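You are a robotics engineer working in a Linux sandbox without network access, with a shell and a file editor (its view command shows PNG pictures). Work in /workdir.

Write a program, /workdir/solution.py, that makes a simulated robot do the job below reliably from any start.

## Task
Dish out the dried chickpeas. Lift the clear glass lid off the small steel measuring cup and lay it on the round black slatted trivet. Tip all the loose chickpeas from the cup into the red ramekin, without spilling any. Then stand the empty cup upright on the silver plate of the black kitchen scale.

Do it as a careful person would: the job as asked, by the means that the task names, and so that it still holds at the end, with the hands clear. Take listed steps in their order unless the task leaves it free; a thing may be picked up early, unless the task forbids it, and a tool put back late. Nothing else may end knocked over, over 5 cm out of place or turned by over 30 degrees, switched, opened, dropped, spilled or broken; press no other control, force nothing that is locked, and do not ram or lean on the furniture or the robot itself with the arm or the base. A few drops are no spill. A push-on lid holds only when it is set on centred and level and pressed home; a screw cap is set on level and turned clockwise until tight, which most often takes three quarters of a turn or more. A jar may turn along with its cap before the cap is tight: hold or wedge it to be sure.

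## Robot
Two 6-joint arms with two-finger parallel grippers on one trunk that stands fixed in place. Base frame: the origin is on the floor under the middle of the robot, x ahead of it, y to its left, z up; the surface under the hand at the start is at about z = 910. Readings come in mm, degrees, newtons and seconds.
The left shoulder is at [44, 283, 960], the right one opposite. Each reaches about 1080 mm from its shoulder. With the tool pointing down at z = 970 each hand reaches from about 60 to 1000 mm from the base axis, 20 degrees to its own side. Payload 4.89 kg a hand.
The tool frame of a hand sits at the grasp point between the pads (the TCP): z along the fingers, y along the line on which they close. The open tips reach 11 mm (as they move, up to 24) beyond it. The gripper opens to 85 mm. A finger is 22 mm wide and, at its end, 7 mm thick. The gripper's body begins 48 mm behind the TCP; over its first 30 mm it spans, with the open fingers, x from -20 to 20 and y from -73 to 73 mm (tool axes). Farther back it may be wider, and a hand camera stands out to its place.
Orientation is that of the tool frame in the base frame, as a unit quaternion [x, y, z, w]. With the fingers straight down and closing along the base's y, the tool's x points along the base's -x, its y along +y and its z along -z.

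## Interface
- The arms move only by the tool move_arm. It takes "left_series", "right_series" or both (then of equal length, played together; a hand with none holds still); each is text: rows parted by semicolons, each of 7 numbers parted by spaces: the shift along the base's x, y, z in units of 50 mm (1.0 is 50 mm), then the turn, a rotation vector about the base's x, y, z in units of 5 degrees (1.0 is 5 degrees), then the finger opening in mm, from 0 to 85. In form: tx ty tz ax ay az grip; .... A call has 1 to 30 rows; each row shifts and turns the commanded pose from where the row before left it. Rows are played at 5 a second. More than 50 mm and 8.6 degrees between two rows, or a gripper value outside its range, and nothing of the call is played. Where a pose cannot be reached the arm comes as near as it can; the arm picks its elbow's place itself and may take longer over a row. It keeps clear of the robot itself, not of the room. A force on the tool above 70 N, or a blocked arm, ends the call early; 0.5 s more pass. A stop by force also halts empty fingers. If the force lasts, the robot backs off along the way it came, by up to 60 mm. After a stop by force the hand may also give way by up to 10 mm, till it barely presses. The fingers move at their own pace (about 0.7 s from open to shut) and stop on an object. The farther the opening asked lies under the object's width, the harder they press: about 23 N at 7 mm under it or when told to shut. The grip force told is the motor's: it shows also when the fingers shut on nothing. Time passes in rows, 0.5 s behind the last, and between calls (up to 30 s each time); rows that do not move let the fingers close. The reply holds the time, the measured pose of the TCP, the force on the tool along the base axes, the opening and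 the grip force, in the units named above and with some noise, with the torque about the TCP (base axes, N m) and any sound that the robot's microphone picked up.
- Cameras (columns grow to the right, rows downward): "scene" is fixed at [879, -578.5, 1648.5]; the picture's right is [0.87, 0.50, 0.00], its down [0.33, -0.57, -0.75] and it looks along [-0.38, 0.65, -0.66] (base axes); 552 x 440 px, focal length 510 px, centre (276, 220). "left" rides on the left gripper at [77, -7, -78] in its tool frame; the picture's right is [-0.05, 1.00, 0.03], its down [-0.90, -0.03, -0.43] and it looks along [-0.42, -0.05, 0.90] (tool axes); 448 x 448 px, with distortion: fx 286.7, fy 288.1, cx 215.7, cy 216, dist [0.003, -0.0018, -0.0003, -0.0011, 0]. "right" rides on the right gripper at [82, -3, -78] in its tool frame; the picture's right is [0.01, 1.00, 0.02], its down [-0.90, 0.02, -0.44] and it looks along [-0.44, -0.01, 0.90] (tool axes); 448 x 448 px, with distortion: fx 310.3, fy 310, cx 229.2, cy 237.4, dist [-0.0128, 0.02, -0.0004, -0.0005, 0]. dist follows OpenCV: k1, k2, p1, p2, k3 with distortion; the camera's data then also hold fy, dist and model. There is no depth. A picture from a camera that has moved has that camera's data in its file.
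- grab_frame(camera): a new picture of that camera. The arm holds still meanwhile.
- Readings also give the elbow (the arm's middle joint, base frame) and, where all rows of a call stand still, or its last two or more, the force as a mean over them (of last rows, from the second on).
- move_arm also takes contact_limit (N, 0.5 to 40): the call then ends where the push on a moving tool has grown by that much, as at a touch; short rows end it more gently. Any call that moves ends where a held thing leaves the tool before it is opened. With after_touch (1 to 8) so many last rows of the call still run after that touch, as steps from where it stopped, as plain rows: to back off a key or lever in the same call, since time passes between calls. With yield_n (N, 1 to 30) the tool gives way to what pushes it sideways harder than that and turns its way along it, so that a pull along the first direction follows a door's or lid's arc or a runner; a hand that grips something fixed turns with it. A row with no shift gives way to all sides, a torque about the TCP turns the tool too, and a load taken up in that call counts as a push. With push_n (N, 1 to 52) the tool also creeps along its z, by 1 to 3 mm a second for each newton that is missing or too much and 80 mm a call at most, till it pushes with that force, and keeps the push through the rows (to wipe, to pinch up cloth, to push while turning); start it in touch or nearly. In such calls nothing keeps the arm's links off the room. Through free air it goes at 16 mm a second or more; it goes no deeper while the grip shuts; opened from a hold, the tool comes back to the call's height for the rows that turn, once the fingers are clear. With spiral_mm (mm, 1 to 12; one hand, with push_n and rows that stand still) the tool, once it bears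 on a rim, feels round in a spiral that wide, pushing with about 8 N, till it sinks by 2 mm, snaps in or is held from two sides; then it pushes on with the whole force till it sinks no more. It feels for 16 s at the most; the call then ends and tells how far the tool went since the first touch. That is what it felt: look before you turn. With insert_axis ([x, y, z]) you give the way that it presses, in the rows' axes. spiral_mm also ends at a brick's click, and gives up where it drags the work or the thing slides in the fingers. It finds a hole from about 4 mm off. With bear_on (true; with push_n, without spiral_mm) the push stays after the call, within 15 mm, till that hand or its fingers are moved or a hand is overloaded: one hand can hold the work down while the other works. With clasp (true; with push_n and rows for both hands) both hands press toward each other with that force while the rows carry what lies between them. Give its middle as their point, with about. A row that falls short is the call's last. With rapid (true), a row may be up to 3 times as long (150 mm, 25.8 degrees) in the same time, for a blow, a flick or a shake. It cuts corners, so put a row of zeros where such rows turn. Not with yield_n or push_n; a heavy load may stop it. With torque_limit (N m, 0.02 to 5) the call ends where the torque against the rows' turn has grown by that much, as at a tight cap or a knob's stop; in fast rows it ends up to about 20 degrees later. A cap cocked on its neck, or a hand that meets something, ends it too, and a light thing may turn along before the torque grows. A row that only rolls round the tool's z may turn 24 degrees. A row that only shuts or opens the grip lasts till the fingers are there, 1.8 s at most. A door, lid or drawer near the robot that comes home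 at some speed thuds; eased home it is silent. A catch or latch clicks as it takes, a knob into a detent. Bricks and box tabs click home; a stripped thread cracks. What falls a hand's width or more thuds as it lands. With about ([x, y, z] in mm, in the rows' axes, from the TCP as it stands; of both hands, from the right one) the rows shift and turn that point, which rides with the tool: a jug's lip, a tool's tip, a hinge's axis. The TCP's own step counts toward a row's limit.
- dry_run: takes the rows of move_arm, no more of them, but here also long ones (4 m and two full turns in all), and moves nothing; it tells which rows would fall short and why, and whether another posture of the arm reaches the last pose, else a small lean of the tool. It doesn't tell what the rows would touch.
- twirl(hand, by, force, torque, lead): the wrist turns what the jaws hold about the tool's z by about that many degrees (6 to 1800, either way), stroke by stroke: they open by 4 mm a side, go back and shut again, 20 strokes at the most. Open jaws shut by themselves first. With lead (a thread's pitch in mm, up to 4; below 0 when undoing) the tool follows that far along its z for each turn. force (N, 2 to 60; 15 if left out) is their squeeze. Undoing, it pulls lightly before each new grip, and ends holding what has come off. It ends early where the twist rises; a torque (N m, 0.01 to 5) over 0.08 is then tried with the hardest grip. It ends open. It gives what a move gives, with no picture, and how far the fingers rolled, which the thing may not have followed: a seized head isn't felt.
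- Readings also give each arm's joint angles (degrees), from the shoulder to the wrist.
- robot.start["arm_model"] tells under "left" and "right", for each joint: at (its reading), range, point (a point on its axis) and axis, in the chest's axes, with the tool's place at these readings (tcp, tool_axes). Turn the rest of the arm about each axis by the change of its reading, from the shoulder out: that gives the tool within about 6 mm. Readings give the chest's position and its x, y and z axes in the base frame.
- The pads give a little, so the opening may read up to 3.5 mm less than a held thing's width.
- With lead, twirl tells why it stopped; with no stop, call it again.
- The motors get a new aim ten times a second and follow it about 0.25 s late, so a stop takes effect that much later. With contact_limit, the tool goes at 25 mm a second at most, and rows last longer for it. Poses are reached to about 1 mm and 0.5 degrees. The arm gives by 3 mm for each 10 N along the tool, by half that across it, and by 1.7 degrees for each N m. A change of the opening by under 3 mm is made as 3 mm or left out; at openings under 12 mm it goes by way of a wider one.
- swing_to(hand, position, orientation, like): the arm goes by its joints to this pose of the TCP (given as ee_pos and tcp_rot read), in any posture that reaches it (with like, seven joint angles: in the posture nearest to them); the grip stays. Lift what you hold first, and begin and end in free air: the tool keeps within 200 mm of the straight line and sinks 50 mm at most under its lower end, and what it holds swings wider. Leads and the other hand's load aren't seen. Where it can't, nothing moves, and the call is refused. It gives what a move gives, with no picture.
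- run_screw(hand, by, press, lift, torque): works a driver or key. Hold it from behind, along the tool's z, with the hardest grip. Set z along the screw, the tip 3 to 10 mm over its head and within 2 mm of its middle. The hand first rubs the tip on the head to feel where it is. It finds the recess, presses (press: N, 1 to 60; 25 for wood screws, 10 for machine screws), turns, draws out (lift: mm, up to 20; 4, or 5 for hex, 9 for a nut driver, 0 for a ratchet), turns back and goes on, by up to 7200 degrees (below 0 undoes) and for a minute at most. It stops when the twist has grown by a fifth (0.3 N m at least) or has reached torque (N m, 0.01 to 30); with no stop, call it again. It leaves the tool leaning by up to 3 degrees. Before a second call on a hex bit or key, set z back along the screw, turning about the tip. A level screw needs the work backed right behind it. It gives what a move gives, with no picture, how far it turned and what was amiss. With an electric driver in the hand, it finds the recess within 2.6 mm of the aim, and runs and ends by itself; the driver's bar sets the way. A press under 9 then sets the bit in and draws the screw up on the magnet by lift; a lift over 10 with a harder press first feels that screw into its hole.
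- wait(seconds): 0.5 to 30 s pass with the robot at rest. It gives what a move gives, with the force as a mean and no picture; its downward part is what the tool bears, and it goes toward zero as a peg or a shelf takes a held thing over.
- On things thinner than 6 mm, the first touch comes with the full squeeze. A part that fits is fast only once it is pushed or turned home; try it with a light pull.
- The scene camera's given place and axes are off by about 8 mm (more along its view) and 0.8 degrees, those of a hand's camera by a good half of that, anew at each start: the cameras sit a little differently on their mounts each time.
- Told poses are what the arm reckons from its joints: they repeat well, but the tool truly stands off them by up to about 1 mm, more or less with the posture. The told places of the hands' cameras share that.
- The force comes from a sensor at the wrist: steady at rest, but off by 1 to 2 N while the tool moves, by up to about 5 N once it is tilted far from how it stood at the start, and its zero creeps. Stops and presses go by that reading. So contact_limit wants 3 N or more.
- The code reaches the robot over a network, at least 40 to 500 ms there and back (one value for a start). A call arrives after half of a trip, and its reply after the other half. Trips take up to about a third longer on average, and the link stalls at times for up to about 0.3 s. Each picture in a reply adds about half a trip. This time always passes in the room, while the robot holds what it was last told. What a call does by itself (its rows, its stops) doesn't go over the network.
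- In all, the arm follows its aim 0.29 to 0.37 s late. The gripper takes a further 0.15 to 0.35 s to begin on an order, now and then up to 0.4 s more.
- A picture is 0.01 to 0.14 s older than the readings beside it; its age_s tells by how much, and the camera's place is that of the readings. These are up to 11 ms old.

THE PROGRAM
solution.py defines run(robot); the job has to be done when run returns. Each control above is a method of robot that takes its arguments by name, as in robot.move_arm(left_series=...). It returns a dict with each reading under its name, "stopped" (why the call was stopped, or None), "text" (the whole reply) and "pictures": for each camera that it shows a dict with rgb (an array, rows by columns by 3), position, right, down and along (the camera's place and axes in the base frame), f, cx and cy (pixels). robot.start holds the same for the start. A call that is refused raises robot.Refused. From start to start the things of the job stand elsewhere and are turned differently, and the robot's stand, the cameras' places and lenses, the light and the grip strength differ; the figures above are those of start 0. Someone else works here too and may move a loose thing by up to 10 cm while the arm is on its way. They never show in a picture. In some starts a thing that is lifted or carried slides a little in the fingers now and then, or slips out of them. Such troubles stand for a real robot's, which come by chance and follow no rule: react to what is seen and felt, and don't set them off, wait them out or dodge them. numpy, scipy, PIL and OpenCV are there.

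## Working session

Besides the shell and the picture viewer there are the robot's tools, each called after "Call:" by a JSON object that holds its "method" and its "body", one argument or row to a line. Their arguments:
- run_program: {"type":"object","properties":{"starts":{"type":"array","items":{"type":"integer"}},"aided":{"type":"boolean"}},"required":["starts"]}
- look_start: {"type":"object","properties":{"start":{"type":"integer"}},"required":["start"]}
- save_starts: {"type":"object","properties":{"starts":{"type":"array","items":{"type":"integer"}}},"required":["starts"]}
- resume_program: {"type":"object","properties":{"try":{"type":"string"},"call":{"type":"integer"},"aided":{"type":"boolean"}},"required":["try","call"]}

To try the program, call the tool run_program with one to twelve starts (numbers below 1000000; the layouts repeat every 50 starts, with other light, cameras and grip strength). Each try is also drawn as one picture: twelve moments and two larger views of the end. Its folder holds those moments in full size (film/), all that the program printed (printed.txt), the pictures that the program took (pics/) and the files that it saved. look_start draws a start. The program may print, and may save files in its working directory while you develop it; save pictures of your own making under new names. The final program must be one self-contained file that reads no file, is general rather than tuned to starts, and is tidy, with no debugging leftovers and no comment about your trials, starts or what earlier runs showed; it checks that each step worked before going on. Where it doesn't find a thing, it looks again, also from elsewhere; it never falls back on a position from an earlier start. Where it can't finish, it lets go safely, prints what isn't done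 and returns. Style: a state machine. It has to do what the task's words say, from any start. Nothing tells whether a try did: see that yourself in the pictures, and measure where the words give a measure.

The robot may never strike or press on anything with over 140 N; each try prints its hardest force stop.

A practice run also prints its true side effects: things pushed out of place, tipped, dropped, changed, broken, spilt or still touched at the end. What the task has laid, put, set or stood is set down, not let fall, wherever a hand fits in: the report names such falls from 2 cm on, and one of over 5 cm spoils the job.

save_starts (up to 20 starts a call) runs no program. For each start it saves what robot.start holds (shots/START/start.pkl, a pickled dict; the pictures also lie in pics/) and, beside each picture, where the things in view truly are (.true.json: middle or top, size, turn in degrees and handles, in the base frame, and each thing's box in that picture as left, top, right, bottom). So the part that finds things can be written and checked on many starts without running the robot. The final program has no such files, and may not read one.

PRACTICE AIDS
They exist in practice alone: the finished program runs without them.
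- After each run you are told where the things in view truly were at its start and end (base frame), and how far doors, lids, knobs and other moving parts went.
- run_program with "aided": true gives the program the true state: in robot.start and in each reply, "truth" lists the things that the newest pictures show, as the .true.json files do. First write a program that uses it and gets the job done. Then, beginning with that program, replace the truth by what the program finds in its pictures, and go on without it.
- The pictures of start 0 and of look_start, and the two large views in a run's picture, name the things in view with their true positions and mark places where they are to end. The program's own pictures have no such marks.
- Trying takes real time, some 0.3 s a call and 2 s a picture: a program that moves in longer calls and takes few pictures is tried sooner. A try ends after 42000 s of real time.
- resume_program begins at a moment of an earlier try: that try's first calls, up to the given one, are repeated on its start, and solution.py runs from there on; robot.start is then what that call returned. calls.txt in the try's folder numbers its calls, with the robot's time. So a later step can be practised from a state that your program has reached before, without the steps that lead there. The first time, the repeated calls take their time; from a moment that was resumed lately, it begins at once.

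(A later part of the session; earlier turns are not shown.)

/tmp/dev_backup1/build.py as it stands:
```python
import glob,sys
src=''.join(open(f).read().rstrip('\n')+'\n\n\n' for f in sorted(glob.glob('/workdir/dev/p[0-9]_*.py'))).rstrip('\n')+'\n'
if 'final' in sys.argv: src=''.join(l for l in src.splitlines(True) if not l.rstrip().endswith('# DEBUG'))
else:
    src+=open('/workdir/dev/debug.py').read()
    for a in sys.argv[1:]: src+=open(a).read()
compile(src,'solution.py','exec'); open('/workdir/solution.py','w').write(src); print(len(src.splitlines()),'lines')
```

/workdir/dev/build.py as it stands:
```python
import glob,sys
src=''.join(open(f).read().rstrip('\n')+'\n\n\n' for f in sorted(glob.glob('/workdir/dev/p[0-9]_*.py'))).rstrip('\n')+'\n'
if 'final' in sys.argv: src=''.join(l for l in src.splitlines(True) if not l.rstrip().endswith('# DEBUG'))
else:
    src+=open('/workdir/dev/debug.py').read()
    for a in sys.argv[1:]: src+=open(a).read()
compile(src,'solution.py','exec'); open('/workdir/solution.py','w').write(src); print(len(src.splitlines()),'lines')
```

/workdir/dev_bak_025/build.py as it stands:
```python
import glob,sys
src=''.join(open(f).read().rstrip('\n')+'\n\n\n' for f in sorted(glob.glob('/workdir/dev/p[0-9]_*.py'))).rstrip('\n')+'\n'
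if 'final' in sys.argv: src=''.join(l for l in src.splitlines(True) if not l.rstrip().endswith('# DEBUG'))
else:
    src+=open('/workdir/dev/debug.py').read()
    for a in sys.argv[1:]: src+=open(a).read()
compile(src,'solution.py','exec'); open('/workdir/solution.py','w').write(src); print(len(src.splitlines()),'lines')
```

View /workdir/dev/fin_pour.png

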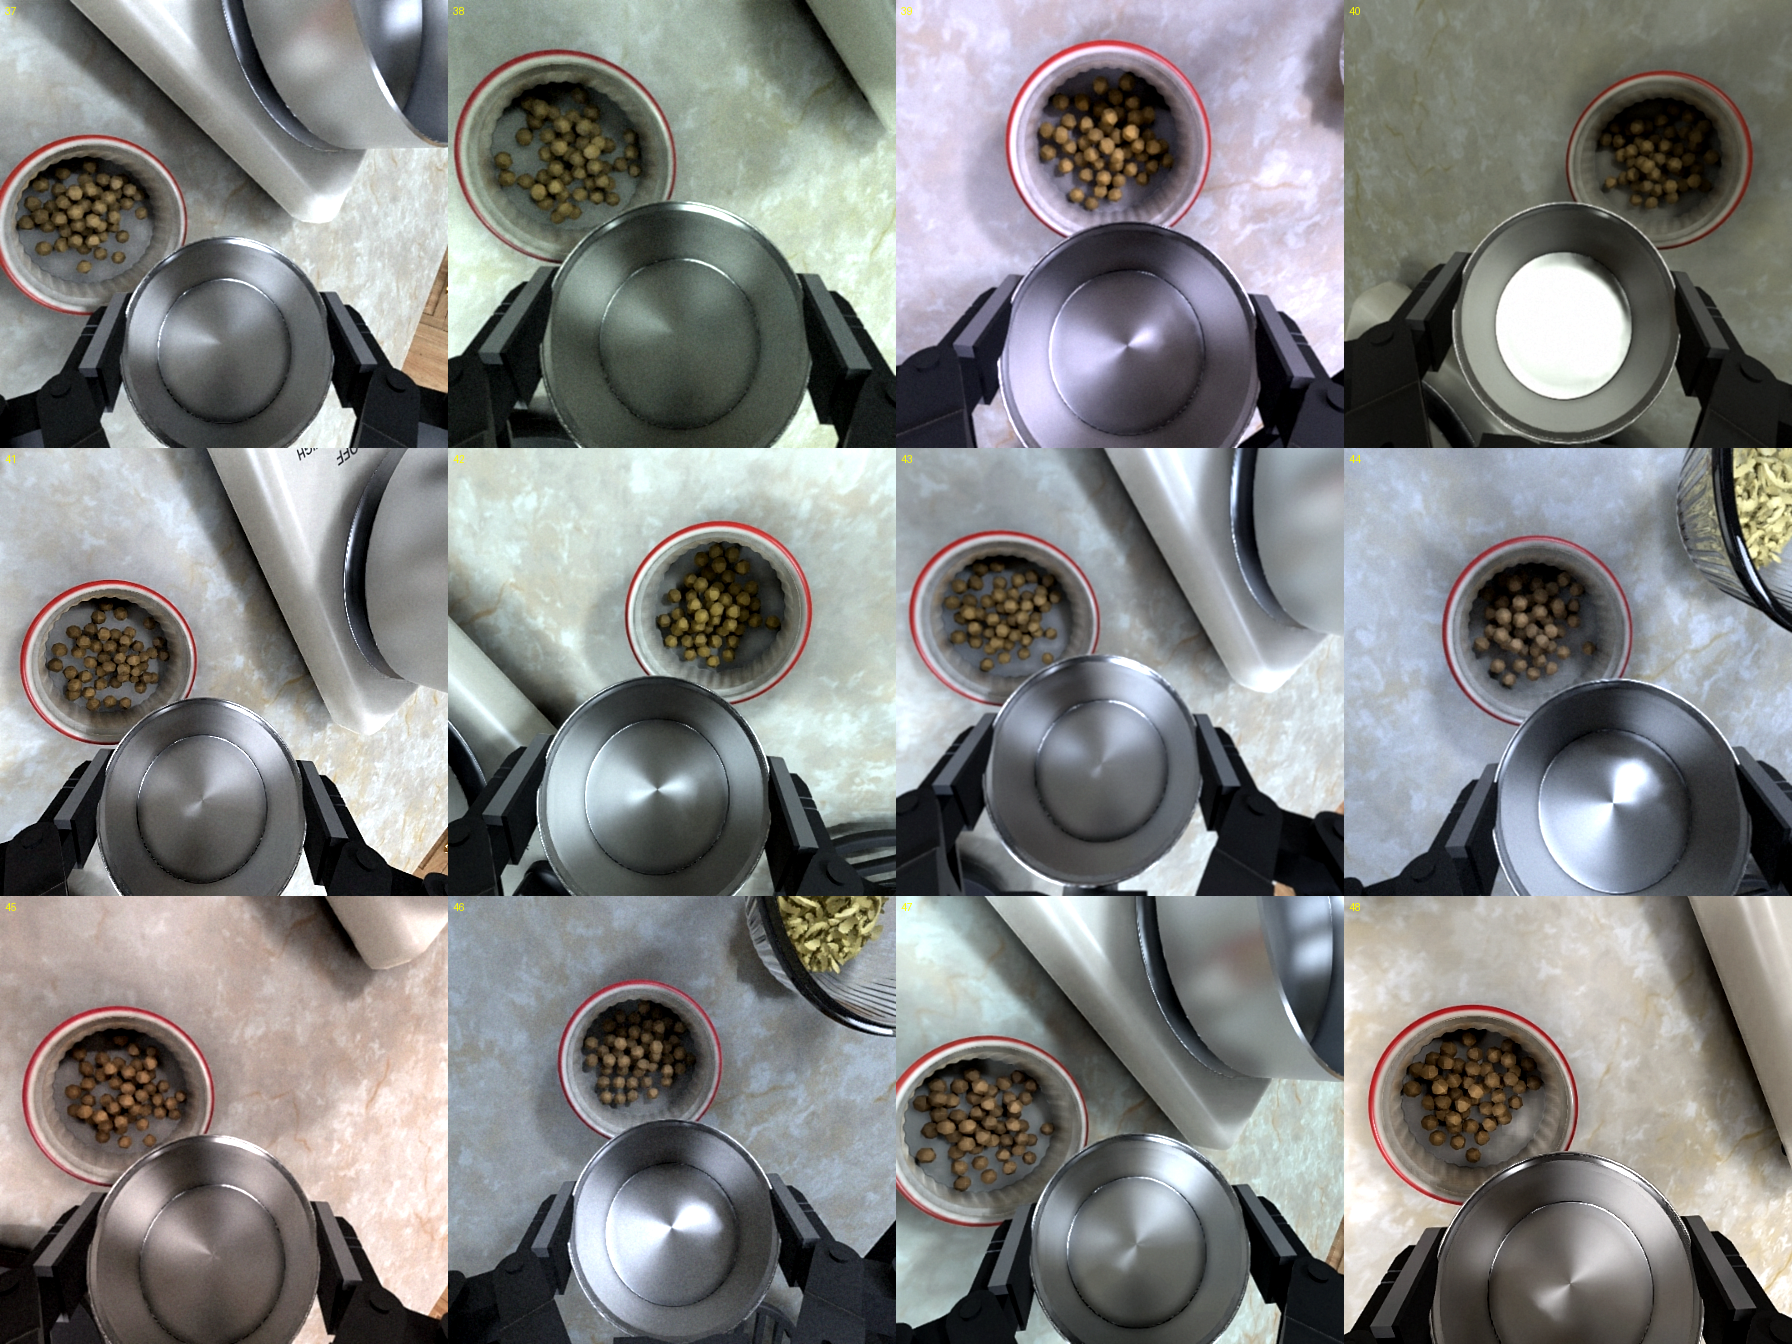

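View /workdir/dev/fin_scene.png

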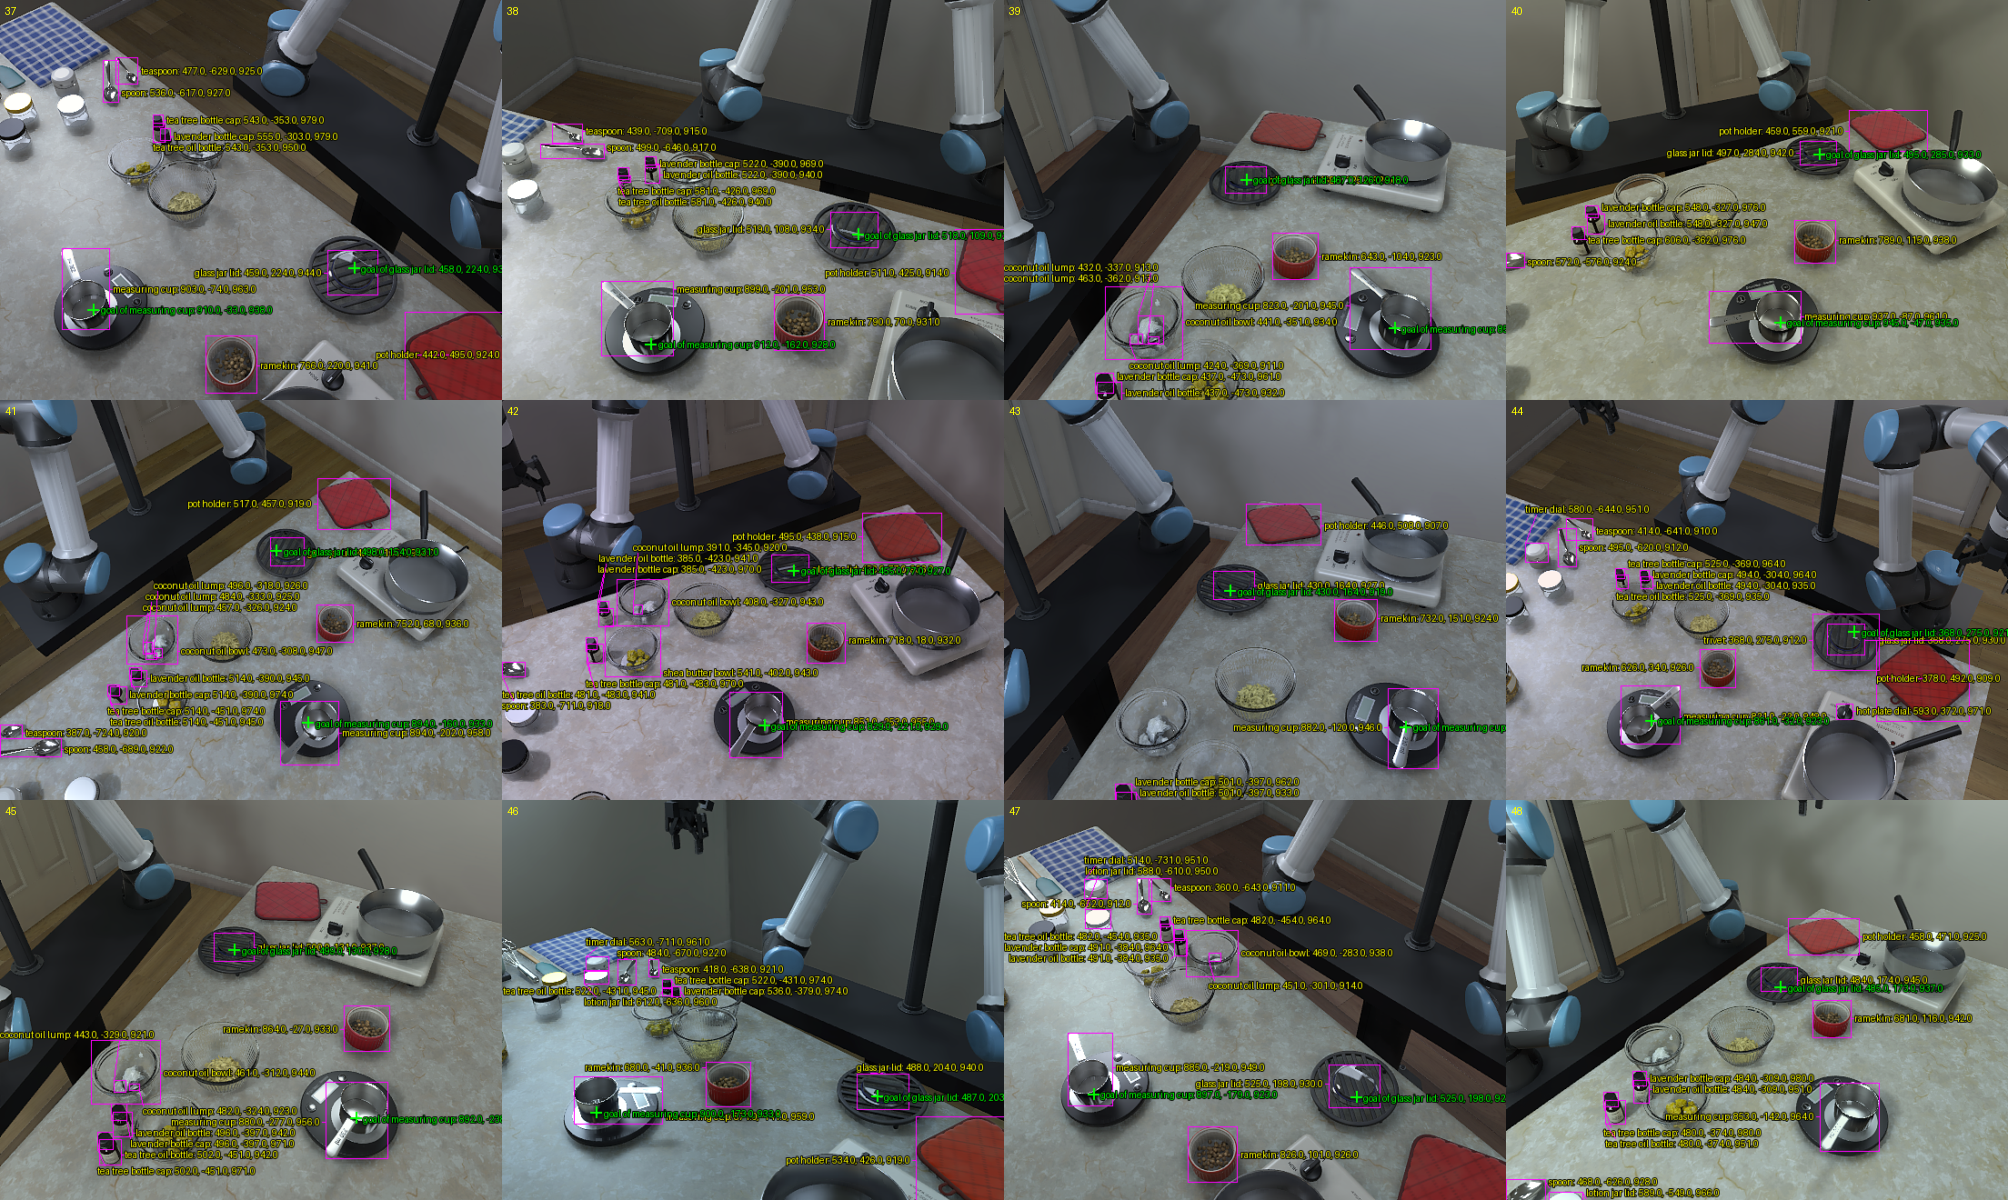

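Call:
{"method": "run_program", "body": {
  "starts": [49,537,638,739,840,941,1042,1143,1244,1345,1446,1547]
}}

```text
start 49: the program ran to its end; ended at 224 s after 98 calls; force stops 0; side effects: none; picture: runs/029_start49/film.png
truly, at the start (base frame, mm): glass jar lid middle [461.0, -64.0, 976.0], turned -91.0 degrees; trivet top [493.0, 183.0, 934.0], turned 13.0 degrees; measuring cup middle [460.0, -107.0, 942.0], turned -91.0 degrees; ramekin middle [643.0, -18.0, 939.0], turned 71.0 degrees; scale plate top [902.0, -201.0, 936.0], turned -96.0 degrees; trivet middle [493.0, 183.0, 925.0], turned 13.0 degrees; hot plate dial middle [692.0, 261.0, 984.0], turned to 0.0 degrees (shut 0.0, open 165.0); coconut oil bowl middle [471.0, -305.0, 950.0], turned -91.0 degrees; coconut oil lump middle [461.0, -292.0, 929.0]; ribbed glass bowl middle [592.0, -207.0, 961.0], turned -65.0 degrees; coconut oil lump middle [455.0, -324.0, 927.0]; coconut oil lump middle [493.0, -315.0, 929.0]; coconut oil lump middle [482.0, -331.0, 928.0]; pot holder middle [491.0, 471.0, 922.0], turned -77.0 degrees; lavender bottle cap middle [501.0, -425.0, 977.0], turned -88.0 degrees; shallow saucepan middle [783.0, 367.0, 1033.0], turned 129.0 degrees
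truly, at the end (base frame, mm): glass jar lid middle [494.0, 182.0, 942.0], turned -91.0 degrees; trivet top [493.0, 183.0, 934.0], turned 13.0 degrees; measuring cup middle [892.0, -241.0, 961.0], turned -103.0 degrees; ramekin middle [643.0, -18.0, 939.0], turned 71.0 degrees; scale plate top [902.0, -201.0, 936.0], turned -96.0 degrees; lavender bottle cap middle [501.0, -425.0, 977.0], turned -88.0 degrees; tea tree bottle cap middle [549.0, -473.0, 977.0], turned -34.0 degrees; lavender oil bottle middle [501.0, -425.0, 948.0], turned -88.0 degrees; pot holder middle [491.0, 471.0, 922.0], turned -77.0 degrees; tea tree oil bottle middle [549.0, -473.0, 948.0], turned -34.0 degrees; teaspoon middle [391.0, -723.0, 923.0], turned 69.0 degrees; coconut oil bowl middle [471.0, -305.0, 950.0], turned -91.0 degrees; coconut oil lump middle [455.0, -324.0, 927.0]; spoon middle [476.0, -710.0, 925.0], turned 58.0 degrees; coconut oil lump middle [482.0, -331.0, 928.0]; coconut oil lump middle [493.0, -315.0, 929.0]
truly, parts that move: hot plate dial turns from 0 (shut) to 165 (open) degrees: 0 at the start, 0 to 0 on the way, 0 at the end; scale power button slides from 0 (shut) to 2 (open) mm: -0 at the start, -0 to -0 on the way, -0 at the end; scale tare button slides from 0 (shut) to 2 (open) mm: -0 at the start, -0 to -0 on the way, -0 at the end; top island chest drawer slides from 0 (shut) to 475 (open) mm: 0 at the start, 0 to 0 on the way, 0 at the end
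The job is done.

start 537: the program ran to its end; ended at 203 s after 95 calls; force stops 0; side effects: none; picture: runs/029_start537/film.png
truly, at the start (base frame, mm): glass jar lid middle [466.0, 10.0, 978.0], turned -84.0 degrees; trivet top [458.0, 224.0, 936.0], turned -22.0 degrees; measuring cup middle [470.0, -32.0, 944.0], turned -84.0 degrees; ramekin middle [766.0, 220.0, 941.0], turned 4.0 degrees; scale plate top [910.0, -33.0, 938.0], turned -84.0 degrees; trivet middle [458.0, 224.0, 927.0], turned -22.0 degrees; hot plate dial middle [656.0, 360.0, 985.0], turned to 0.0 degrees (shut 0.0, open 165.0); coconut oil bowl middle [504.0, -228.0, 952.0], turned -84.0 degrees; coconut oil lump middle [493.0, -216.0, 931.0]; coconut oil lump middle [490.0, -248.0, 929.0]; ribbed glass bowl middle [624.0, -129.0, 963.0], turned -93.0 degrees; coconut oil lump middle [527.0, -235.0, 931.0]; lavender bottle cap middle [555.0, -303.0, 979.0], turned -66.0 degrees; coconut oil lump middle [518.0, -252.0, 930.0]; pot holder middle [442.0, 495.0, 924.0], turned -107.0 degrees; tea tree bottle cap middle [543.0, -353.0, 979.0], turned -124.0 degrees
truly, at the end (base frame, mm): glass jar lid middle [459.0, 224.0, 944.0], turned -84.0 degrees; trivet top [458.0, 224.0, 936.0], turned -22.0 degrees; measuring cup middle [905.0, -75.0, 963.0], turned -96.0 degrees; ramekin middle [766.0, 220.0, 941.0], turned 4.0 degrees; scale plate top [910.0, -33.0, 938.0], turned -84.0 degrees; pot holder middle [442.0, 495.0, 924.0], turned -107.0 degrees; teaspoon middle [477.0, -629.0, 925.0], turned 81.0 degrees; tea tree bottle cap middle [543.0, -353.0, 979.0], turned -124.0 degrees; spoon middle [536.0, -617.0, 927.0], turned 64.0 degrees; tea tree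 oil bottle middle [543.0, -353.0, 950.0], turned -124.0 degrees; lavender bottle cap middle [555.0, -303.0, 979.0], turned -66.0 degrees
truly, parts that move: hot plate dial turns from 0 (shut) to 165 (open) degrees: 0 at the start, 0 to 0 on the way, 0 at the end; scale tare button slides from 0 (shut) to 2 (open) mm: -0 at the start, -0 to -0 on the way, -0 at the end; scale power button slides from 0 (shut) to 2 (open) mm: -0 at the start, -0 to -0 on the way, -0 at the end; top island chest drawer slides from 0 (shut) to 475 (open) mm: 0 at the start, 0 to 0 on the way, 0 at the end
The job is done.

start 638: the program ran to its end; ended at 217 s after 95 calls; force stops 0; side effects: none; picture: runs/029_start638/film.png
truly, at the start (base frame, mm): glass jar lid middle [494.0, -49.0, 968.0], turned -90.0 degrees; trivet top [518.0, 109.0, 926.0], turned -5.0 degrees; measuring cup middle [494.0, -91.0, 934.0], turned -90.0 degrees; ramekin middle [790.0, 70.0, 931.0], turned 119.0 degrees; scale plate top [912.0, -162.0, 928.0], turned -75.0 degrees; lavender bottle cap middle [522.0, -390.0, 969.0], turned -61.0 degrees; coconut oil bowl middle [509.0, -289.0, 942.0], turned -90.0 degrees; trivet middle [518.0, 109.0, 917.0], turned -5.0 degrees; coconut oil lump middle [499.0, -277.0, 921.0]; hot plate dial middle [718.0, 281.0, 975.0], turned to 0.0 degrees (shut 0.0, open 165.0); coconut oil lump middle [494.0, -309.0, 919.0]; coconut oil lump middle [532.0, -299.0, 921.0]; tea tree bottle cap middle [581.0, -426.0, 969.0], turned -78.0 degrees; coconut oil lump middle [521.0, -315.0, 920.0]; lavender oil bottle middle [522.0, -390.0, 940.0], turned -61.0 degrees; shea butter bowl middle [648.0, -355.0, 942.0], turned -80.0 degrees
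truly, at the end (base frame, mm): glass jar lid middle [519.0, 111.0, 934.0], turned -89.0 degrees; trivet top [518.0, 109.0, 926.0], turned -5.0 degrees; measuring cup middle [898.0, -200.0, 953.0], turned -110.0 degrees; ramekin middle [790.0, 70.0, 931.0], turned 119.0 degrees; scale plate top [912.0, -162.0, 928.0], turned -75.0 degrees; lavender bottle cap middle [522.0, -390.0, 969.0], turned -61.0 degrees; tea tree bottle cap middle [581.0, -426.0, 969.0], turned -78.0 degrees; spoon middle [499.0, -646.0, 917.0], turned 94.0 degrees; lavender oil bottle middle [522.0, -390.0, 940.0], turned -61.0 degrees; pot holder middle [511.0, 425.0, 914.0], turned -95.0 degrees; teaspoon middle [439.0, -709.0, 915.0], turned 70.0 degrees; tea tree oil bottle middle [581.0, -426.0, 940.0], turned -78.0 degrees
truly, parts that move: hot plate dial turns from 0 (shut) to 165 (open) degrees: 0 at the start, 0 to 0 on the way, 0 at the end; scale power button slides from 0 (shut) to 2 (open) mm: -0 at the start, -0 to -0 on the way, -0 at the end; scale tare button slides from 0 (shut) to 2 (open) mm: -0 at the start, -0 to -0 on the way, -0 at the end; top island chest drawer slides from 0 (shut) to 475 (open) mm: 0 at the start, 0 to 0 on the way, 0 at the end
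The job is done.

start 739: the program ran to its end; ended at 233 s after 110 calls; force stops 0; side effects: none; picture: runs/029_start739/film.png
truly, at the start (base frame, mm): glass jar lid middle [445.0, -110.0, 960.0], turned -94.0 degrees; trivet top [467.0, 126.0, 918.0], turned -75.0 degrees; measuring cup middle [441.0, -152.0, 926.0], turned -94.0 degrees; ramekin middle [643.0, -104.0, 923.0], turned -52.0 degrees; scale plate top [856.0, -226.0, 920.0], turned -96.0 degrees; trivet middle [467.0, 126.0, 909.0], turned -75.0 degrees; hot plate dial middle [692.0, 202.0, 968.0], turned to 0.0 degrees (shut 0.0, open 165.0); coconut oil bowl middle [441.0, -351.0, 934.0], turned -94.0 degrees; pot holder middle [518.0, 417.0, 906.0], turned -92.0 degrees; ribbed glass bowl middle [545.0, -246.0, 945.0], turned -113.0 degrees; coconut oil lump middle [432.0, -337.0, 913.0]; coconut oil lump middle [424.0, -369.0, 911.0]; coconut oil lump middle [463.0, -362.0, 913.0]
truly, at the end (base frame, mm): glass jar lid middle [468.0, 126.0, 926.0], turned -94.0 degrees; trivet top [467.0, 126.0, 918.0], turned -75.0 degrees; measuring cup middle [854.0, -269.0, 945.0], turned -93.0 degrees; ramekin middle [643.0, -104.0, 923.0], turned -52.0 degrees; scale plate top [856.0, -226.0, 920.0], turned -96.0 degrees; lavender bottle cap middle [437.0, -473.0, 961.0], turned -78.0 degrees; tea tree bottle cap middle [504.0, -525.0, 961.0], turned -120.0 degrees; lavender oil bottle middle [437.0, -473.0, 932.0], turned -78.0 degrees; tea tree oil bottle middle [504.0, -525.0, 932.0], turned -120.0 degrees; coconut oil bowl middle [441.0, -351.0, 934.0], turned -94.0 degrees; coconut oil lump middle [424.0, -369.0, 911.0]; coconut oil lump middle [451.0,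 -377.0, 912.0]; teaspoon middle [337.0, -718.0, 907.0], turned 70.0 degrees; coconut oil lump middle [463.0, -362.0, 913.0]; spoon middle [416.0, -725.0, 909.0], turned 81.0 degrees; coconut oil lump middle [432.0, -337.0, 913.0]
truly, parts that move: hot plate dial turns from 0 (shut) to 165 (open) degrees: 0 at the start, 0 to 0 on the way, 0 at the end; scale power button slides from 0 (shut) to 2 (open) mm: -0 at the start, -0 to -0 on the way, -0 at the end; scale tare button slides from 0 (shut) to 2 (open) mm: -0 at the start, -0 to -0 on the way, -0 at the end; top island chest drawer slides from 0 (shut) to 475 (open) mm: 0 at the start, 0 to 0 on the way, 0 at the end
The job is done.

start 840: the program ran to its end; ended at 264 s after 108 calls; force stops 0; side effects: none; picture: runs/029_start840/film.png
truly, at the start (base frame, mm): glass jar lid middle [488.0, 27.0, 976.0], turned -84.0 degrees; trivet top [495.0, 285.0, 933.0], turned 83.0 degrees; measuring cup middle [493.0, -15.0, 941.0], turned -84.0 degrees; ramekin middle [789.0, 116.0, 938.0], turned 103.0 degrees; scale plate top [945.0, -47.0, 935.0], turned -94.0 degrees; trivet middle [495.0, 285.0, 924.0], turned 83.0 degrees; hot plate dial middle [676.0, 378.0, 983.0], turned to 0.0 degrees (shut 0.0, open 165.0); coconut oil bowl middle [528.0, -210.0, 950.0], turned -84.0 degrees; coconut oil lump middle [517.0, -199.0, 928.0]; pot holder middle [459.0, 559.0, 921.0], turned -88.0 degrees; coconut oil lump middle [515.0, -231.0, 926.0]; shallow saucepan middle [753.0, 495.0, 1032.0], turned 136.0 degrees; coconut oil lump middle [552.0, -218.0, 928.0]; coconut oil lump middle [543.0, -235.0, 927.0]; lavender bottle cap middle [549.0, -327.0, 976.0], turned -97.0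 degrees; ribbed glass bowl middle [653.0, -90.0, 960.0], turned -68.0 degrees
truly, at the end (base frame, mm): glass jar lid middle [496.0, 285.0, 942.0], turned -81.0 degrees; trivet top [495.0, 285.0, 933.0], turned 83.0 degrees; measuring cup middle [676.0, 189.0, 941.0], turned -154.0 degrees; ramekin middle [789.0, 116.0, 938.0], turned 103.0 degrees; scale plate top [945.0, -47.0, 935.0], turned -94.0 degrees; pot holder middle [459.0, 559.0, 921.0], turned -88.0 degrees; teaspoon middle [501.0, -635.0, 922.0], turned 76.0 degrees; lavender bottle cap middle [549.0, -327.0, 976.0], turned -97.0 degrees; spoon middle [572.0, -576.0, 924.0], turned 80.0 degrees; tea tree bottle cap middle [606.0, -362.0, 976.0], turned -57.0 degrees; lavender oil bottle middle [549.0, -327.0, 947.0], turned -97.0 degrees
truly, parts that move: hot plate dial turns from 0 (shut) to 165 (open) degrees: 0 at the start, 0 to 0 on the way, 0 at the end; scale tare button slides from 0 (shut) to 2 (open) mm: -0 at the start, -0 to -0 on the way, -0 at the end; scale power button slides from 0 (shut) to 2 (open) mm: -0 at the start, -0 to -0 on the way, -0 at the end
pour: there is no room to pour
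pour: there is no room to pour
pour: there is no room to pour
pour: there is no room to pour
pour: there is no room to pour
pour: there is no room to pour
pour: there is no room to pour
Not done: tipping the chickpeas into the ramekin; standing the cup on the scale.

start 941: the program ran to its end; ended at 221 s after 107 calls; force stops 0; side effects: none; picture: runs/029_start941/film.png
truly, at the start (base frame, mm): glass jar lid middle [467.0, -67.0, 973.0], turned -92.0 degrees; trivet top [498.0, 154.0, 931.0], turned -68.0 degrees; measuring cup middle [466.0, -109.0, 939.0], turned -92.0 degrees; ramekin middle [752.0, 68.0, 936.0], turned -142.0 degrees; scale plate top [894.0, -160.0, 933.0], turned -106.0 degrees; trivet middle [498.0, 154.0, 922.0], turned -68.0 degrees; coconut oil bowl middle [473.0, -308.0, 947.0], turned -92.0 degrees; lavender bottle cap middle [514.0, -390.0, 974.0], turned -73.0 degrees; coconut oil lump middle [464.0, -295.0, 926.0]; coconut oil lump middle [457.0, -326.0, 924.0]; hot plate dial middle [703.0, 255.0, 980.0], turned to 0.0 degrees (shut 0.0, open 165.0); coconut oil lump middle [496.0, -318.0, 926.0]; coconut oil lump middle [484.0, -333.0, 925.0]; ribbed glass bowl middle [596.0, -179.0, 958.0], turned -43.0 degrees; tea tree bottle cap middle [514.0, -451.0, 974.0], turned -109.0 degrees; lavender oil bottle middle [514.0, -390.0, 945.0], turned -73.0 degrees
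truly, at the end (base frame, mm): glass jar lid middle [498.0, 154.0, 939.0], turned -95.0 degrees; trivet top [498.0, 154.0, 931.0], turned -68.0 degrees; measuring cup middle [905.0, -200.0, 958.0], turned -74.0 degrees; ramekin middle [752.0, 68.0, 936.0], turned -142.0 degrees; scale plate top [894.0, -160.0, 933.0], turned -106.0 degrees; tea tree bottle cap middle [514.0, -451.0, 974.0], turned -109.0 degrees; lavender bottle cap middle [514.0, -390.0, 974.0], turned -73.0 degrees; tea tree oil bottle middle [514.0, -451.0, 945.0], turned -109.0 degrees; lavender oil bottle middle [514.0, -390.0, 945.0], turned -73.0 degrees; pot holder middle [517.0, 457.0, 919.0], turned -114.0 degrees; teaspoon middle [387.0, -724.0, 920.0], turned 68.0 degrees; spoon middle [458.0, -689.0, 922.0], turned 52.0 degrees; coconut oil bowl middle [473.0, -308.0, 947.0], turned -92.0 degrees; coconut oil lump middle [457.0, -326.0, 924.0]; coconut oil lump middle [484.0, -333.0, 925.0]; coconut oil lump middle [496.0, -318.0, 926.0]
truly, parts that move: hot plate dial turns from 0 (shut) to 165 (open) degrees: 0 at the start, 0 to 0 on the way, 0 at the end; scale power button slides from 0 (shut) to 2 (open) mm: -0 at the start, -0 to -0 on the way, -0 at the end; scale tare button slides from 0 (shut) to 2 (open) mm: -0 at the start, -0 to -0 on the way, -0 at the end; top island chest drawer slides from 0 (shut) to 475 (open) mm: 0 at the start, 0 to 0 on the way, 0 at the end
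take_cup: the cup slipped out of the fingers
The job is done.

start 1042: the program ran to its end; ended at 295 s after 113 calls; force stops 0; side effects: none; picture: runs/029_start1042/film.png
truly, at the start (base frame, mm): glass jar lid middle [412.0, -86.0, 970.0], turned -95.0 degrees; trivet top [455.0, 78.0, 927.0], turned -103.0 degrees; measuring cup middle [409.0, -128.0, 935.0], turned -95.0 degrees; ramekin middle [718.0, 19.0, 932.0], turned -179.0 degrees; scale plate top [829.0, -221.0, 929.0], turned -79.0 degrees; trivet middle [455.0, 78.0, 918.0], turned -103.0 degrees; ribbed glass bowl middle [521.0, -209.0, 954.0], turned -39.0 degrees; coconut oil bowl middle [408.0, -326.0, 943.0], turned -95.0 degrees; hot plate dial middle [661.0, 226.0, 977.0], turned to 0.0 degrees (shut 0.0, open 165.0); coconut oil lump middle [399.0, -313.0, 922.0]; lavender bottle cap middle [385.0, -423.0, 970.0], turned -17.0 degrees; coconut oil lump middle [391.0, -344.0, 920.0]; coconut oil lump middle [430.0, -338.0, 922.0]; coconut oil lump middle [418.0, -353.0, 921.0]
truly, at the end (base frame, mm): glass jar lid middle [456.0, 77.0, 936.0], turned -105.0 degrees; trivet top [455.0, 78.0, 927.0], turned -103.0 degrees; measuring cup middle [835.0, -262.0, 955.0], turned -82.0 degrees; ramekin middle [718.0, 19.0, 932.0], turned -179.0 degrees; scale plate top [829.0, -221.0, 929.0], turned -79.0 degrees; lavender bottle cap middle [385.0, -423.0, 970.0], turned -17.0 degrees; tea tree bottle cap middle [481.0, -483.0, 970.0], turned -126.0 degrees; lavender oil bottle middle [385.0, -423.0, 941.0], turned -17.0 degrees; tea tree oil bottle middle [481.0, -483.0, 941.0], turned -126.0 degrees; coconut oil bowl middle [408.0, -326.0, 943.0], turned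 -95.0 degrees; coconut oil lump middle [418.0, -353.0, 921.0]; pot holder middle [495.0, 438.0, 915.0], turned -106.0 degrees; coconut oil lump middle [391.0, -344.0, 920.0]; spoon middle [383.0, -711.0, 918.0], turned 44.0 degrees; shea butter bowl middle [541.0, -402.0, 943.0], turned -85.0 degrees; coconut oil lump middle [430.0, -338.0, 922.0]
truly, parts that move: hot plate dial turns from 0 (shut) to 165 (open) degrees: 0 at the start, 0 to 0 on the way, 0 at the end; scale power button slides from 0 (shut) to 2 (open) mm: -0 at the start, -0 to -0 on the way, -0 at the end; scale tare button slides from 0 (shut) to 2 (open) mm: -0 at the start, -0 to -0 on the way, -0 at the end
The job is done.

start 1143: the program ran to its end; ended at 364 s after 151 calls; force stops 0; side effects: none; picture: runs/029_start1143/film.png
truly, at the start (base frame, mm): glass jar lid middle [447.0, -26.0, 961.0], turned -87.0 degrees; trivet top [430.0, 164.0, 919.0], turned -3.0 degrees; measuring cup middle [449.0, -68.0, 927.0], turned -87.0 degrees; ramekin middle [732.0, 151.0, 924.0], turned 11.0 degrees; scale plate top [884.0, -79.0, 921.0], turned -94.0 degrees; coconut oil bowl middle [474.0, -265.0, 935.0], turned -87.0 degrees; trivet middle [430.0, 164.0, 910.0], turned -3.0 degrees; coconut oil lump middle [463.0, -253.0, 914.0]; ribbed glass bowl middle [609.0, -134.0, 946.0], turned -61.0 degrees; coconut oil lump middle [459.0, -285.0, 912.0]; coconut oil lump middle [497.0, -274.0, 914.0]; coconut oil lump middle [487.0, -290.0, 913.0]; lavender bottle cap middle [501.0, -397.0, 962.0], turned -59.0 degrees
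truly, at the end (base frame, mm): glass jar lid middle [430.0, 164.0, 927.0], turned -161.0 degrees; trivet top [430.0, 164.0, 919.0], turned -3.0 degrees; measuring cup middle [881.0, -118.0, 946.0], turned -96.0 degrees; ramekin middle [732.0, 151.0, 924.0], turned 11.0 degrees; scale plate top [884.0, -79.0, 921.0], turned -94.0 degrees; lavender bottle cap middle [501.0, -397.0, 962.0], turned -59.0 degrees; pot holder middle [446.0, 508.0, 907.0], turned -52.0 degrees; teaspoon middle [407.0, -648.0, 908.0], turned 86.0 degrees; tea tree bottle cap middle [557.0, -405.0, 962.0], turned -86.0 degrees; lavender oil bottle middle [501.0, -397.0, 933.0], turned -59.0 degrees; spoon middle [507.0, -648.0, 910.0], turned 81.0 degrees; tea tree oil bottle middle [557.0, -405.0, 933.0], turned -86.0 degrees
truly, parts that move: scale tare button slides from 0 (shut) to 2 (open) mm: -0 at the start, -0 to -0 on the way, -0 at the end; scale power button slides from 0 (shut) to 2 (open) mm: -0 at the start, -0 to -0 on the way, -0 at the end; hot plate dial turns from 0 (shut) to 165 (open) degrees: 0 at the start, 0 to 0 on the way, 0 at the end; top island chest drawer slides from 0 (shut) to 475 (open) mm: 0 at the start, 0 to 0 on the way, 0 at the end
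take_lid: the lid slipped out of the fingers
lay_lid: the lid slipped out of the fingers
take_lid: the lid slipped out of the fingers
take_lid: the lid is no longer where it was
The job is done.

start 1244: the program ran to its end; ended at 271 s after 122 calls; force stops 0; side effects: none; picture: runs/029_start1244/film.png
truly, at the start (base frame, mm): glass jar lid middle [404.0, 22.0, 964.0], turned -84.0 degrees; trivet top [368.0, 275.0, 921.0], turned -160.0 degrees; measuring cup middle [408.0, -20.0, 929.0], turned -84.0 degrees; ramekin middle [626.0, 34.0, 926.0], turned -147.0 degrees; scale plate top [861.0, -32.0, 923.0], turned -68.0 degrees; hot plate dial middle [593.0, 372.0, 971.0], turned to 0.0 degrees (shut 0.0, open 165.0); shallow saucepan middle [670.0, 488.0, 1020.0], turned 136.0 degrees; electric hot plate middle [682.0, 431.0, 939.0], turned -84.0 degrees; coconut oil bowl middle [443.0, -216.0, 938.0], turned -84.0 degrees; ribbed glass bowl middle [532.0, -78.0, 948.0], turned -87.0 degrees; coconut oil lump middle [431.0, -205.0, 916.0]; coconut oil lump middle [429.0, -237.0, 914.0]; coconut oil lump middle [466.0, -224.0, 916.0]; lavender bottle cap middle [494.0, -304.0, 964.0], turned -65.0 degrees; coconut oil lump middle [457.0, -240.0, 915.0]; trivet middle [368.0, 275.0, 912.0], turned -160.0 degrees
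truly, at the end (base frame, mm): glass jar lid middle [369.0, 275.0, 930.0], turned -84.0 degrees; trivet top [368.0, 275.0, 921.0], turned -160.0 degrees; measuring cup middle [875.0, -70.0, 949.0], turned -71.0 degrees; ramekin middle [626.0, 34.0, 926.0], turned -147.0 degrees; scale plate top [861.0, -32.0, 923.0], turned -68.0 degrees; pot holder middle [378.0, 492.0, 909.0], turned -111.0 degrees; tea tree bottle cap middle [525.0, -369.0, 964.0], turned -26.0 degrees; teaspoon middle [414.0, -641.0, 910.0], turned 76.0 degrees; lavender bottle cap middle [494.0, -304.0, 964.0], turned -65.0 degrees; spoon middle [495.0, -620.0, 912.0], turned 55.0 degrees; tea tree oil bottle middle [525.0, -369.0, 935.0], turned -26.0 degrees; hot plate dial middle [593.0, 372.0, 971.0], turned to 0.0 degrees (shut 0.0, open 165.0); timer dial middle [580.0, -644.0, 951.0], turned to 0.0 degrees (shut 0.0, open 355.0); lavender oil bottle middle [494.0, -304.0, 935.0], turned -65.0 degrees; trivet middle [368.0, 275.0, 912.0], turned -160.0 degrees
truly, parts that move: hot plate dial turns from 0 (shut) to 165 (open) degrees: 0 at the start, 0 to 0 on the way, 0 at the end; scale power button slides from 0 (shut) to 2 (open) mm: -0 at the start, -0 to -0 on the way, -0 at the end; scale tare button slides from 0 (shut) to 2 (open) mm: -0 at the start, -0 to -0 on the way, -0 at the end; timer dial turns from 0 (shut) to 355 (open) degrees: 0 at the start, 0 to 0 on the way, 0 at the end
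take_cup: the cup slipped out of the fingers
take_cup: the cup slipped out of the fingers
The job is done.

start 1345: the program ran to its end; ended at 198 s after 96 calls; force stops 0; side effects: none; picture: runs/029_start1345/film.png
truly, at the start (base frame, mm): glass jar lid middle [473.0, -71.0, 971.0], turned -96.0 degrees; trivet top [499.0, 130.0, 928.0], turned 5.0 degrees; measuring cup middle [468.0, -113.0, 936.0], turned -96.0 degrees; ramekin middle [864.0, -27.0, 933.0], turned 36.0 degrees; scale plate top [892.0, -238.0, 930.0], turned -115.0 degrees; trivet middle [499.0, 130.0, 919.0], turned 5.0 degrees; coconut oil bowl middle [461.0, -312.0, 944.0], turned -96.0 degrees; lavender bottle cap middle [496.0, -397.0, 971.0], turned -78.0 degrees; coconut oil lump middle [452.0, -298.0, 923.0]; coconut oil lump middle [443.0, -329.0, 921.0]; coconut oil lump middle [482.0, -324.0, 923.0]; coconut oil lump middle [470.0, -339.0, 922.0]; tea tree bottle cap middle [502.0, -451.0, 971.0], turned -81.0 degrees; ribbed glass bowl middle [620.0, -233.0, 955.0], turned -111.0 degrees; lavender oil bottle middle [496.0, -397.0, 942.0], turned -78.0 degrees; shea butter bowl middle [591.0, -392.0, 944.0], turned -86.0 degrees
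truly, at the end (base frame, mm): glass jar lid middle [499.0, 130.0, 937.0], turned -97.0 degrees; trivet top [499.0, 130.0, 928.0], turned 5.0 degrees; measuring cup middle [864.0, -269.0, 956.0], turned -132.0 degrees; ramekin middle [864.0, -27.0, 933.0], turned 36.0 degrees; scale plate top [892.0, -238.0, 930.0], turned -115.0 degrees; tea tree bottle cap middle [502.0, -451.0, 971.0], turned -81.0 degrees; lavender bottle cap middle [496.0, -397.0, 971.0], turned -78.0 degrees; tea tree oil bottle middle [502.0, -451.0, 942.0], turned -81.0 degrees; teaspoon middle [341.0, -680.0, 917.0], turned 65.0 degrees; lavender oil bottle middle [496.0, -397.0, 942.0], turned -78.0 degrees; spoon middle [449.0, -680.0, 919.0], turned 81.0 degrees; coconut oil bowl middle [461.0, -312.0, 944.0], turned -96.0 degrees; coconut oil lump middle [443.0, -329.0, 921.0]; coconut oil lump middle [470.0, -339.0, 922.0]; lotion jar lid middle [562.0, -684.0, 957.0], turned -87.0 degrees; coconut oil lump middle [482.0, -324.0, 923.0]
truly, parts that move: scale power button slides from 0 (shut) to 2 (open) mm: -0 at the start, -0 to -0 on the way, -0 at the end; hot plate dial turns from 0 (shut) to 165 (open) degrees: 0 at the start, 0 to 0 on the way, 0 at the end; scale tare button slides from 0 (shut) to 2 (open) mm: -0 at the start, -0 to -0 on the way, -0 at the end; top island chest drawer slides from 0 (shut) to 475 (open) mm: 0 at the start, 0 to 0 on the way, 0 at the end; timer dial turns from 0 (shut) to 355 (open) degrees: 0 at the start, 0 to 0 on the way, 0 at the end
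The job is done.

start 1446: the program ran to its end; ended at 301 s after 123 calls; force stops 0; side effects: none; picture: runs/029_start1446/film.png
truly, at the start (base frame, mm): glass jar lid middle [484.0, -26.0, 974.0], turned -93.0 degrees; trivet top [487.0, 203.0, 931.0], turned 115.0 degrees; measuring cup middle [482.0, -69.0, 939.0], turned -93.0 degrees; ramekin middle [680.0, -41.0, 936.0], turned 35.0 degrees; scale plate top [900.0, -173.0, 933.0], turned -112.0 degrees; coconut oil bowl middle [488.0, -267.0, 948.0], turned -93.0 degrees; coconut oil lump middle [479.0, -254.0, 926.0]; coconut oil lump middle [472.0, -286.0, 924.0]; trivet middle [487.0, 203.0, 922.0], turned 115.0 degrees; coconut oil lump middle [499.0, -293.0, 925.0]; coconut oil lump middle [511.0, -278.0, 926.0]; lavender bottle cap middle [536.0, -379.0, 974.0], turned -98.0 degrees; ribbed glass bowl middle [621.0, -172.0, 958.0], turned -102.0 degrees
truly, at the end (base frame, mm): glass jar lid middle [487.0, 201.0, 940.0], turned -92.0 degrees; trivet top [487.0, 203.0, 931.0], turned 115.0 degrees; measuring cup middle [863.0, -156.0, 959.0], turned 156.0 degrees; ramekin middle [680.0, -41.0, 936.0], turned 35.0 degrees; scale plate top [900.0, -173.0, 933.0], turned -112.0 degrees; tea tree bottle cap middle [522.0, -431.0, 974.0], turned -38.0 degrees; teaspoon middle [418.0, -638.0, 921.0], turned 56.0 degrees; lavender bottle cap middle [536.0, -379.0, 974.0], turned -98.0 degrees; tea tree oil bottle middle [522.0, -431.0, 945.0], turned -38.0 degrees; lavender oil bottle middle [536.0, -379.0, 945.0], turned -98.0 degrees; pot holder middle [534.0, 426.0, 919.0], turned -108.0 degrees; spoon middle [484.0, -670.0, 922.0], turned 44.0 degrees; lotion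 jar lid middle [612.0, -636.0, 960.0], turned -80.0 degrees; timer dial middle [563.0, -711.0, 961.0], turned to 0.0 degrees (shut 0.0, open 355.0)
truly, parts that move: scale power button slides from 0 (shut) to 2 (open) mm: -0 at the start, -0 to -0 on the way, -0 at the end; scale tare button slides from 0 (shut) to 2 (open) mm: -0 at the start, -0 to -0 on the way, -0 at the end; timer dial turns from 0 (shut) to 355 (open) degrees: 0 at the start, 0 to 0 on the way, 0 at the end; hot plate dial turns from 0 (shut) to 165 (open) degrees: 0 at the start, 0 to 0 on the way, 0 at the end; top island chest drawer slides from 0 (shut) to 475 (open) mm: 0 at the start, 0 to 0 on the way, 0 at the end
pour: there is no room to pour
The job is done.

start 1547: the program ran to its end; ended at 219 s after 95 calls; force stops 0; side effects: none; picture: runs/029_start1547/film.png
truly, at the start (base frame, mm): glass jar lid middle [481.0, -43.0, 964.0], turned -96.0 degrees; trivet top [525.0, 198.0, 921.0], turned -127.0 degrees; measuring cup middle [476.0, -85.0, 929.0], turned -96.0 degrees; ramekin middle [826.0, 101.0, 926.0], turned 4.0 degrees; scale plate top [897.0, -179.0, 923.0], turned -101.0 degrees; trivet middle [525.0, 198.0, 912.0], turned -127.0 degrees; coconut oil bowl middle [469.0, -283.0, 938.0], turned -96.0 degrees; coconut oil lump middle [460.0, -269.0, 916.0]; hot plate dial middle [740.0, 260.0, 971.0], turned to 0.0 degrees (shut 0.0, open 165.0); coconut oil lump middle [451.0, -301.0, 914.0]; lavender bottle cap middle [491.0, -384.0, 964.0], turned -71.0 degrees; coconut oil lump middle [491.0, -295.0, 916.0]; coconut oil lump middle [478.0, -310.0, 915.0]
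truly, at the end (base frame, mm): glass jar lid middle [526.0, 198.0, 930.0], turned -97.0 degrees; trivet top [525.0, 198.0, 921.0], turned -127.0 degrees; measuring cup middle [881.0, -218.0, 949.0], turned -113.0 degrees; ramekin middle [826.0, 101.0, 926.0], turned 4.0 degrees; scale plate top [897.0, -179.0, 923.0], turned -101.0 degrees; tea tree bottle cap middle [482.0, -454.0, 964.0], turned -128.0 degrees; lavender bottle cap middle [491.0, -384.0, 964.0], turned -71.0 degrees; tea tree oil bottle middle [482.0, -454.0, 935.0], turned -128.0 degrees; teaspoon middle [360.0, -643.0, 911.0], turned 75.0 degrees; spoon middle [414.0, -652.0, 912.0], turned 58.0 degrees; lavender oil bottle middle [491.0, -384.0, 935.0], turned -71.0 degrees; lotion jar lid middle [588.0, -610.0, 950.0], turned -49.0 degrees; timer dial middle [514.0, -731.0, 951.0], turned to 0.0 degrees (shut 0.0, open 355.0); coconut oil bowl middle [469.0, -283.0, 938.0], turned -96.0 degrees; coconut oil lump middle [451.0, -301.0, 914.0]
truly, parts that move: hot plate dial turns from 0 (shut) to 165 (open) degrees: 0 at the start, 0 to 0 on the way, 0 at the end; scale power button slides from 0 (shut) to 2 (open) mm: -0 at the start, -0 to -0 on the way, -0 at the end; scale tare button slides from 0 (shut) to 2 (open) mm: -0 at the start, -0 to -0 on the way, -0 at the end; timer dial turns from 0 (shut) to 355 (open) degrees: 0 at the start, 0 to 0 on the way, 0 at the end; top island chest drawer slides from 0 (shut) to 475 (open) mm: 0 at the start, 0 to 0 on the way, 0 at the end
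The job is done.
```

```bash
cd /workdir && cp solution.py dev/final_v1.py && python dev/build.py && tail -22 runs/029_start840/calls.txt; ls runs/029_start840/pics | grep png | tail -12; ls dev
```

```text
1259 lines
87 201.7 s move_arm
88 207.3 s move_arm
89 207.4 s grab_frame
90 210.3 s move_arm
91 211.9 s move_arm
92 214.3 s move_arm
93 217.3 s move_arm
94 217.4 s grab_frame
95 221.1 s move_arm
96 226.9 s move_arm
97 227.0 s grab_frame
98 230.9 s move_arm
99 231.1 s grab_frame
100 238.0 s move_arm
101 239.6 s move_arm
102 245.5 s move_arm
103 245.6 s grab_frame
104 249.4 s move_arm
105 251.0 s move_arm
106 253.2 s move_arm
107 260.5 s move_arm
108 263.6 s move_arm
077_right.png
087_right.png
091_right.png
093_right.png
098_right.png
107_right.png
110_right.png
114_right.png
119_right.png
123_right.png
125_right.png
130_right.png
aided1.py
atlas.py
bare.py
build.py
cal
cam0.py
chain.sh
common.py
cover.py
debug.py
ed.py
fin_cup.png
fin_pour.png
fin_scene.png
final_v1.py
lib0.py
m34.png
mont.py
p0_head.py
p1_body.py
p2_cam.py
p3_find.py
p4_room.py
p5_arm.py
p6_job.py
pan.py
plan_test.py
rooms.py
stats0.py
summ.py
t1.py
t_cal.py
t_chain.py
t_close.py
t_conf.py
t_find.py
t_hand.py
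t_lean.py
t_pea.py
t_pour.py
t_reach.py
unused.py
v1.py
x1.py
x2.py
x3.py
x4.py
x5.py
x6.py
```

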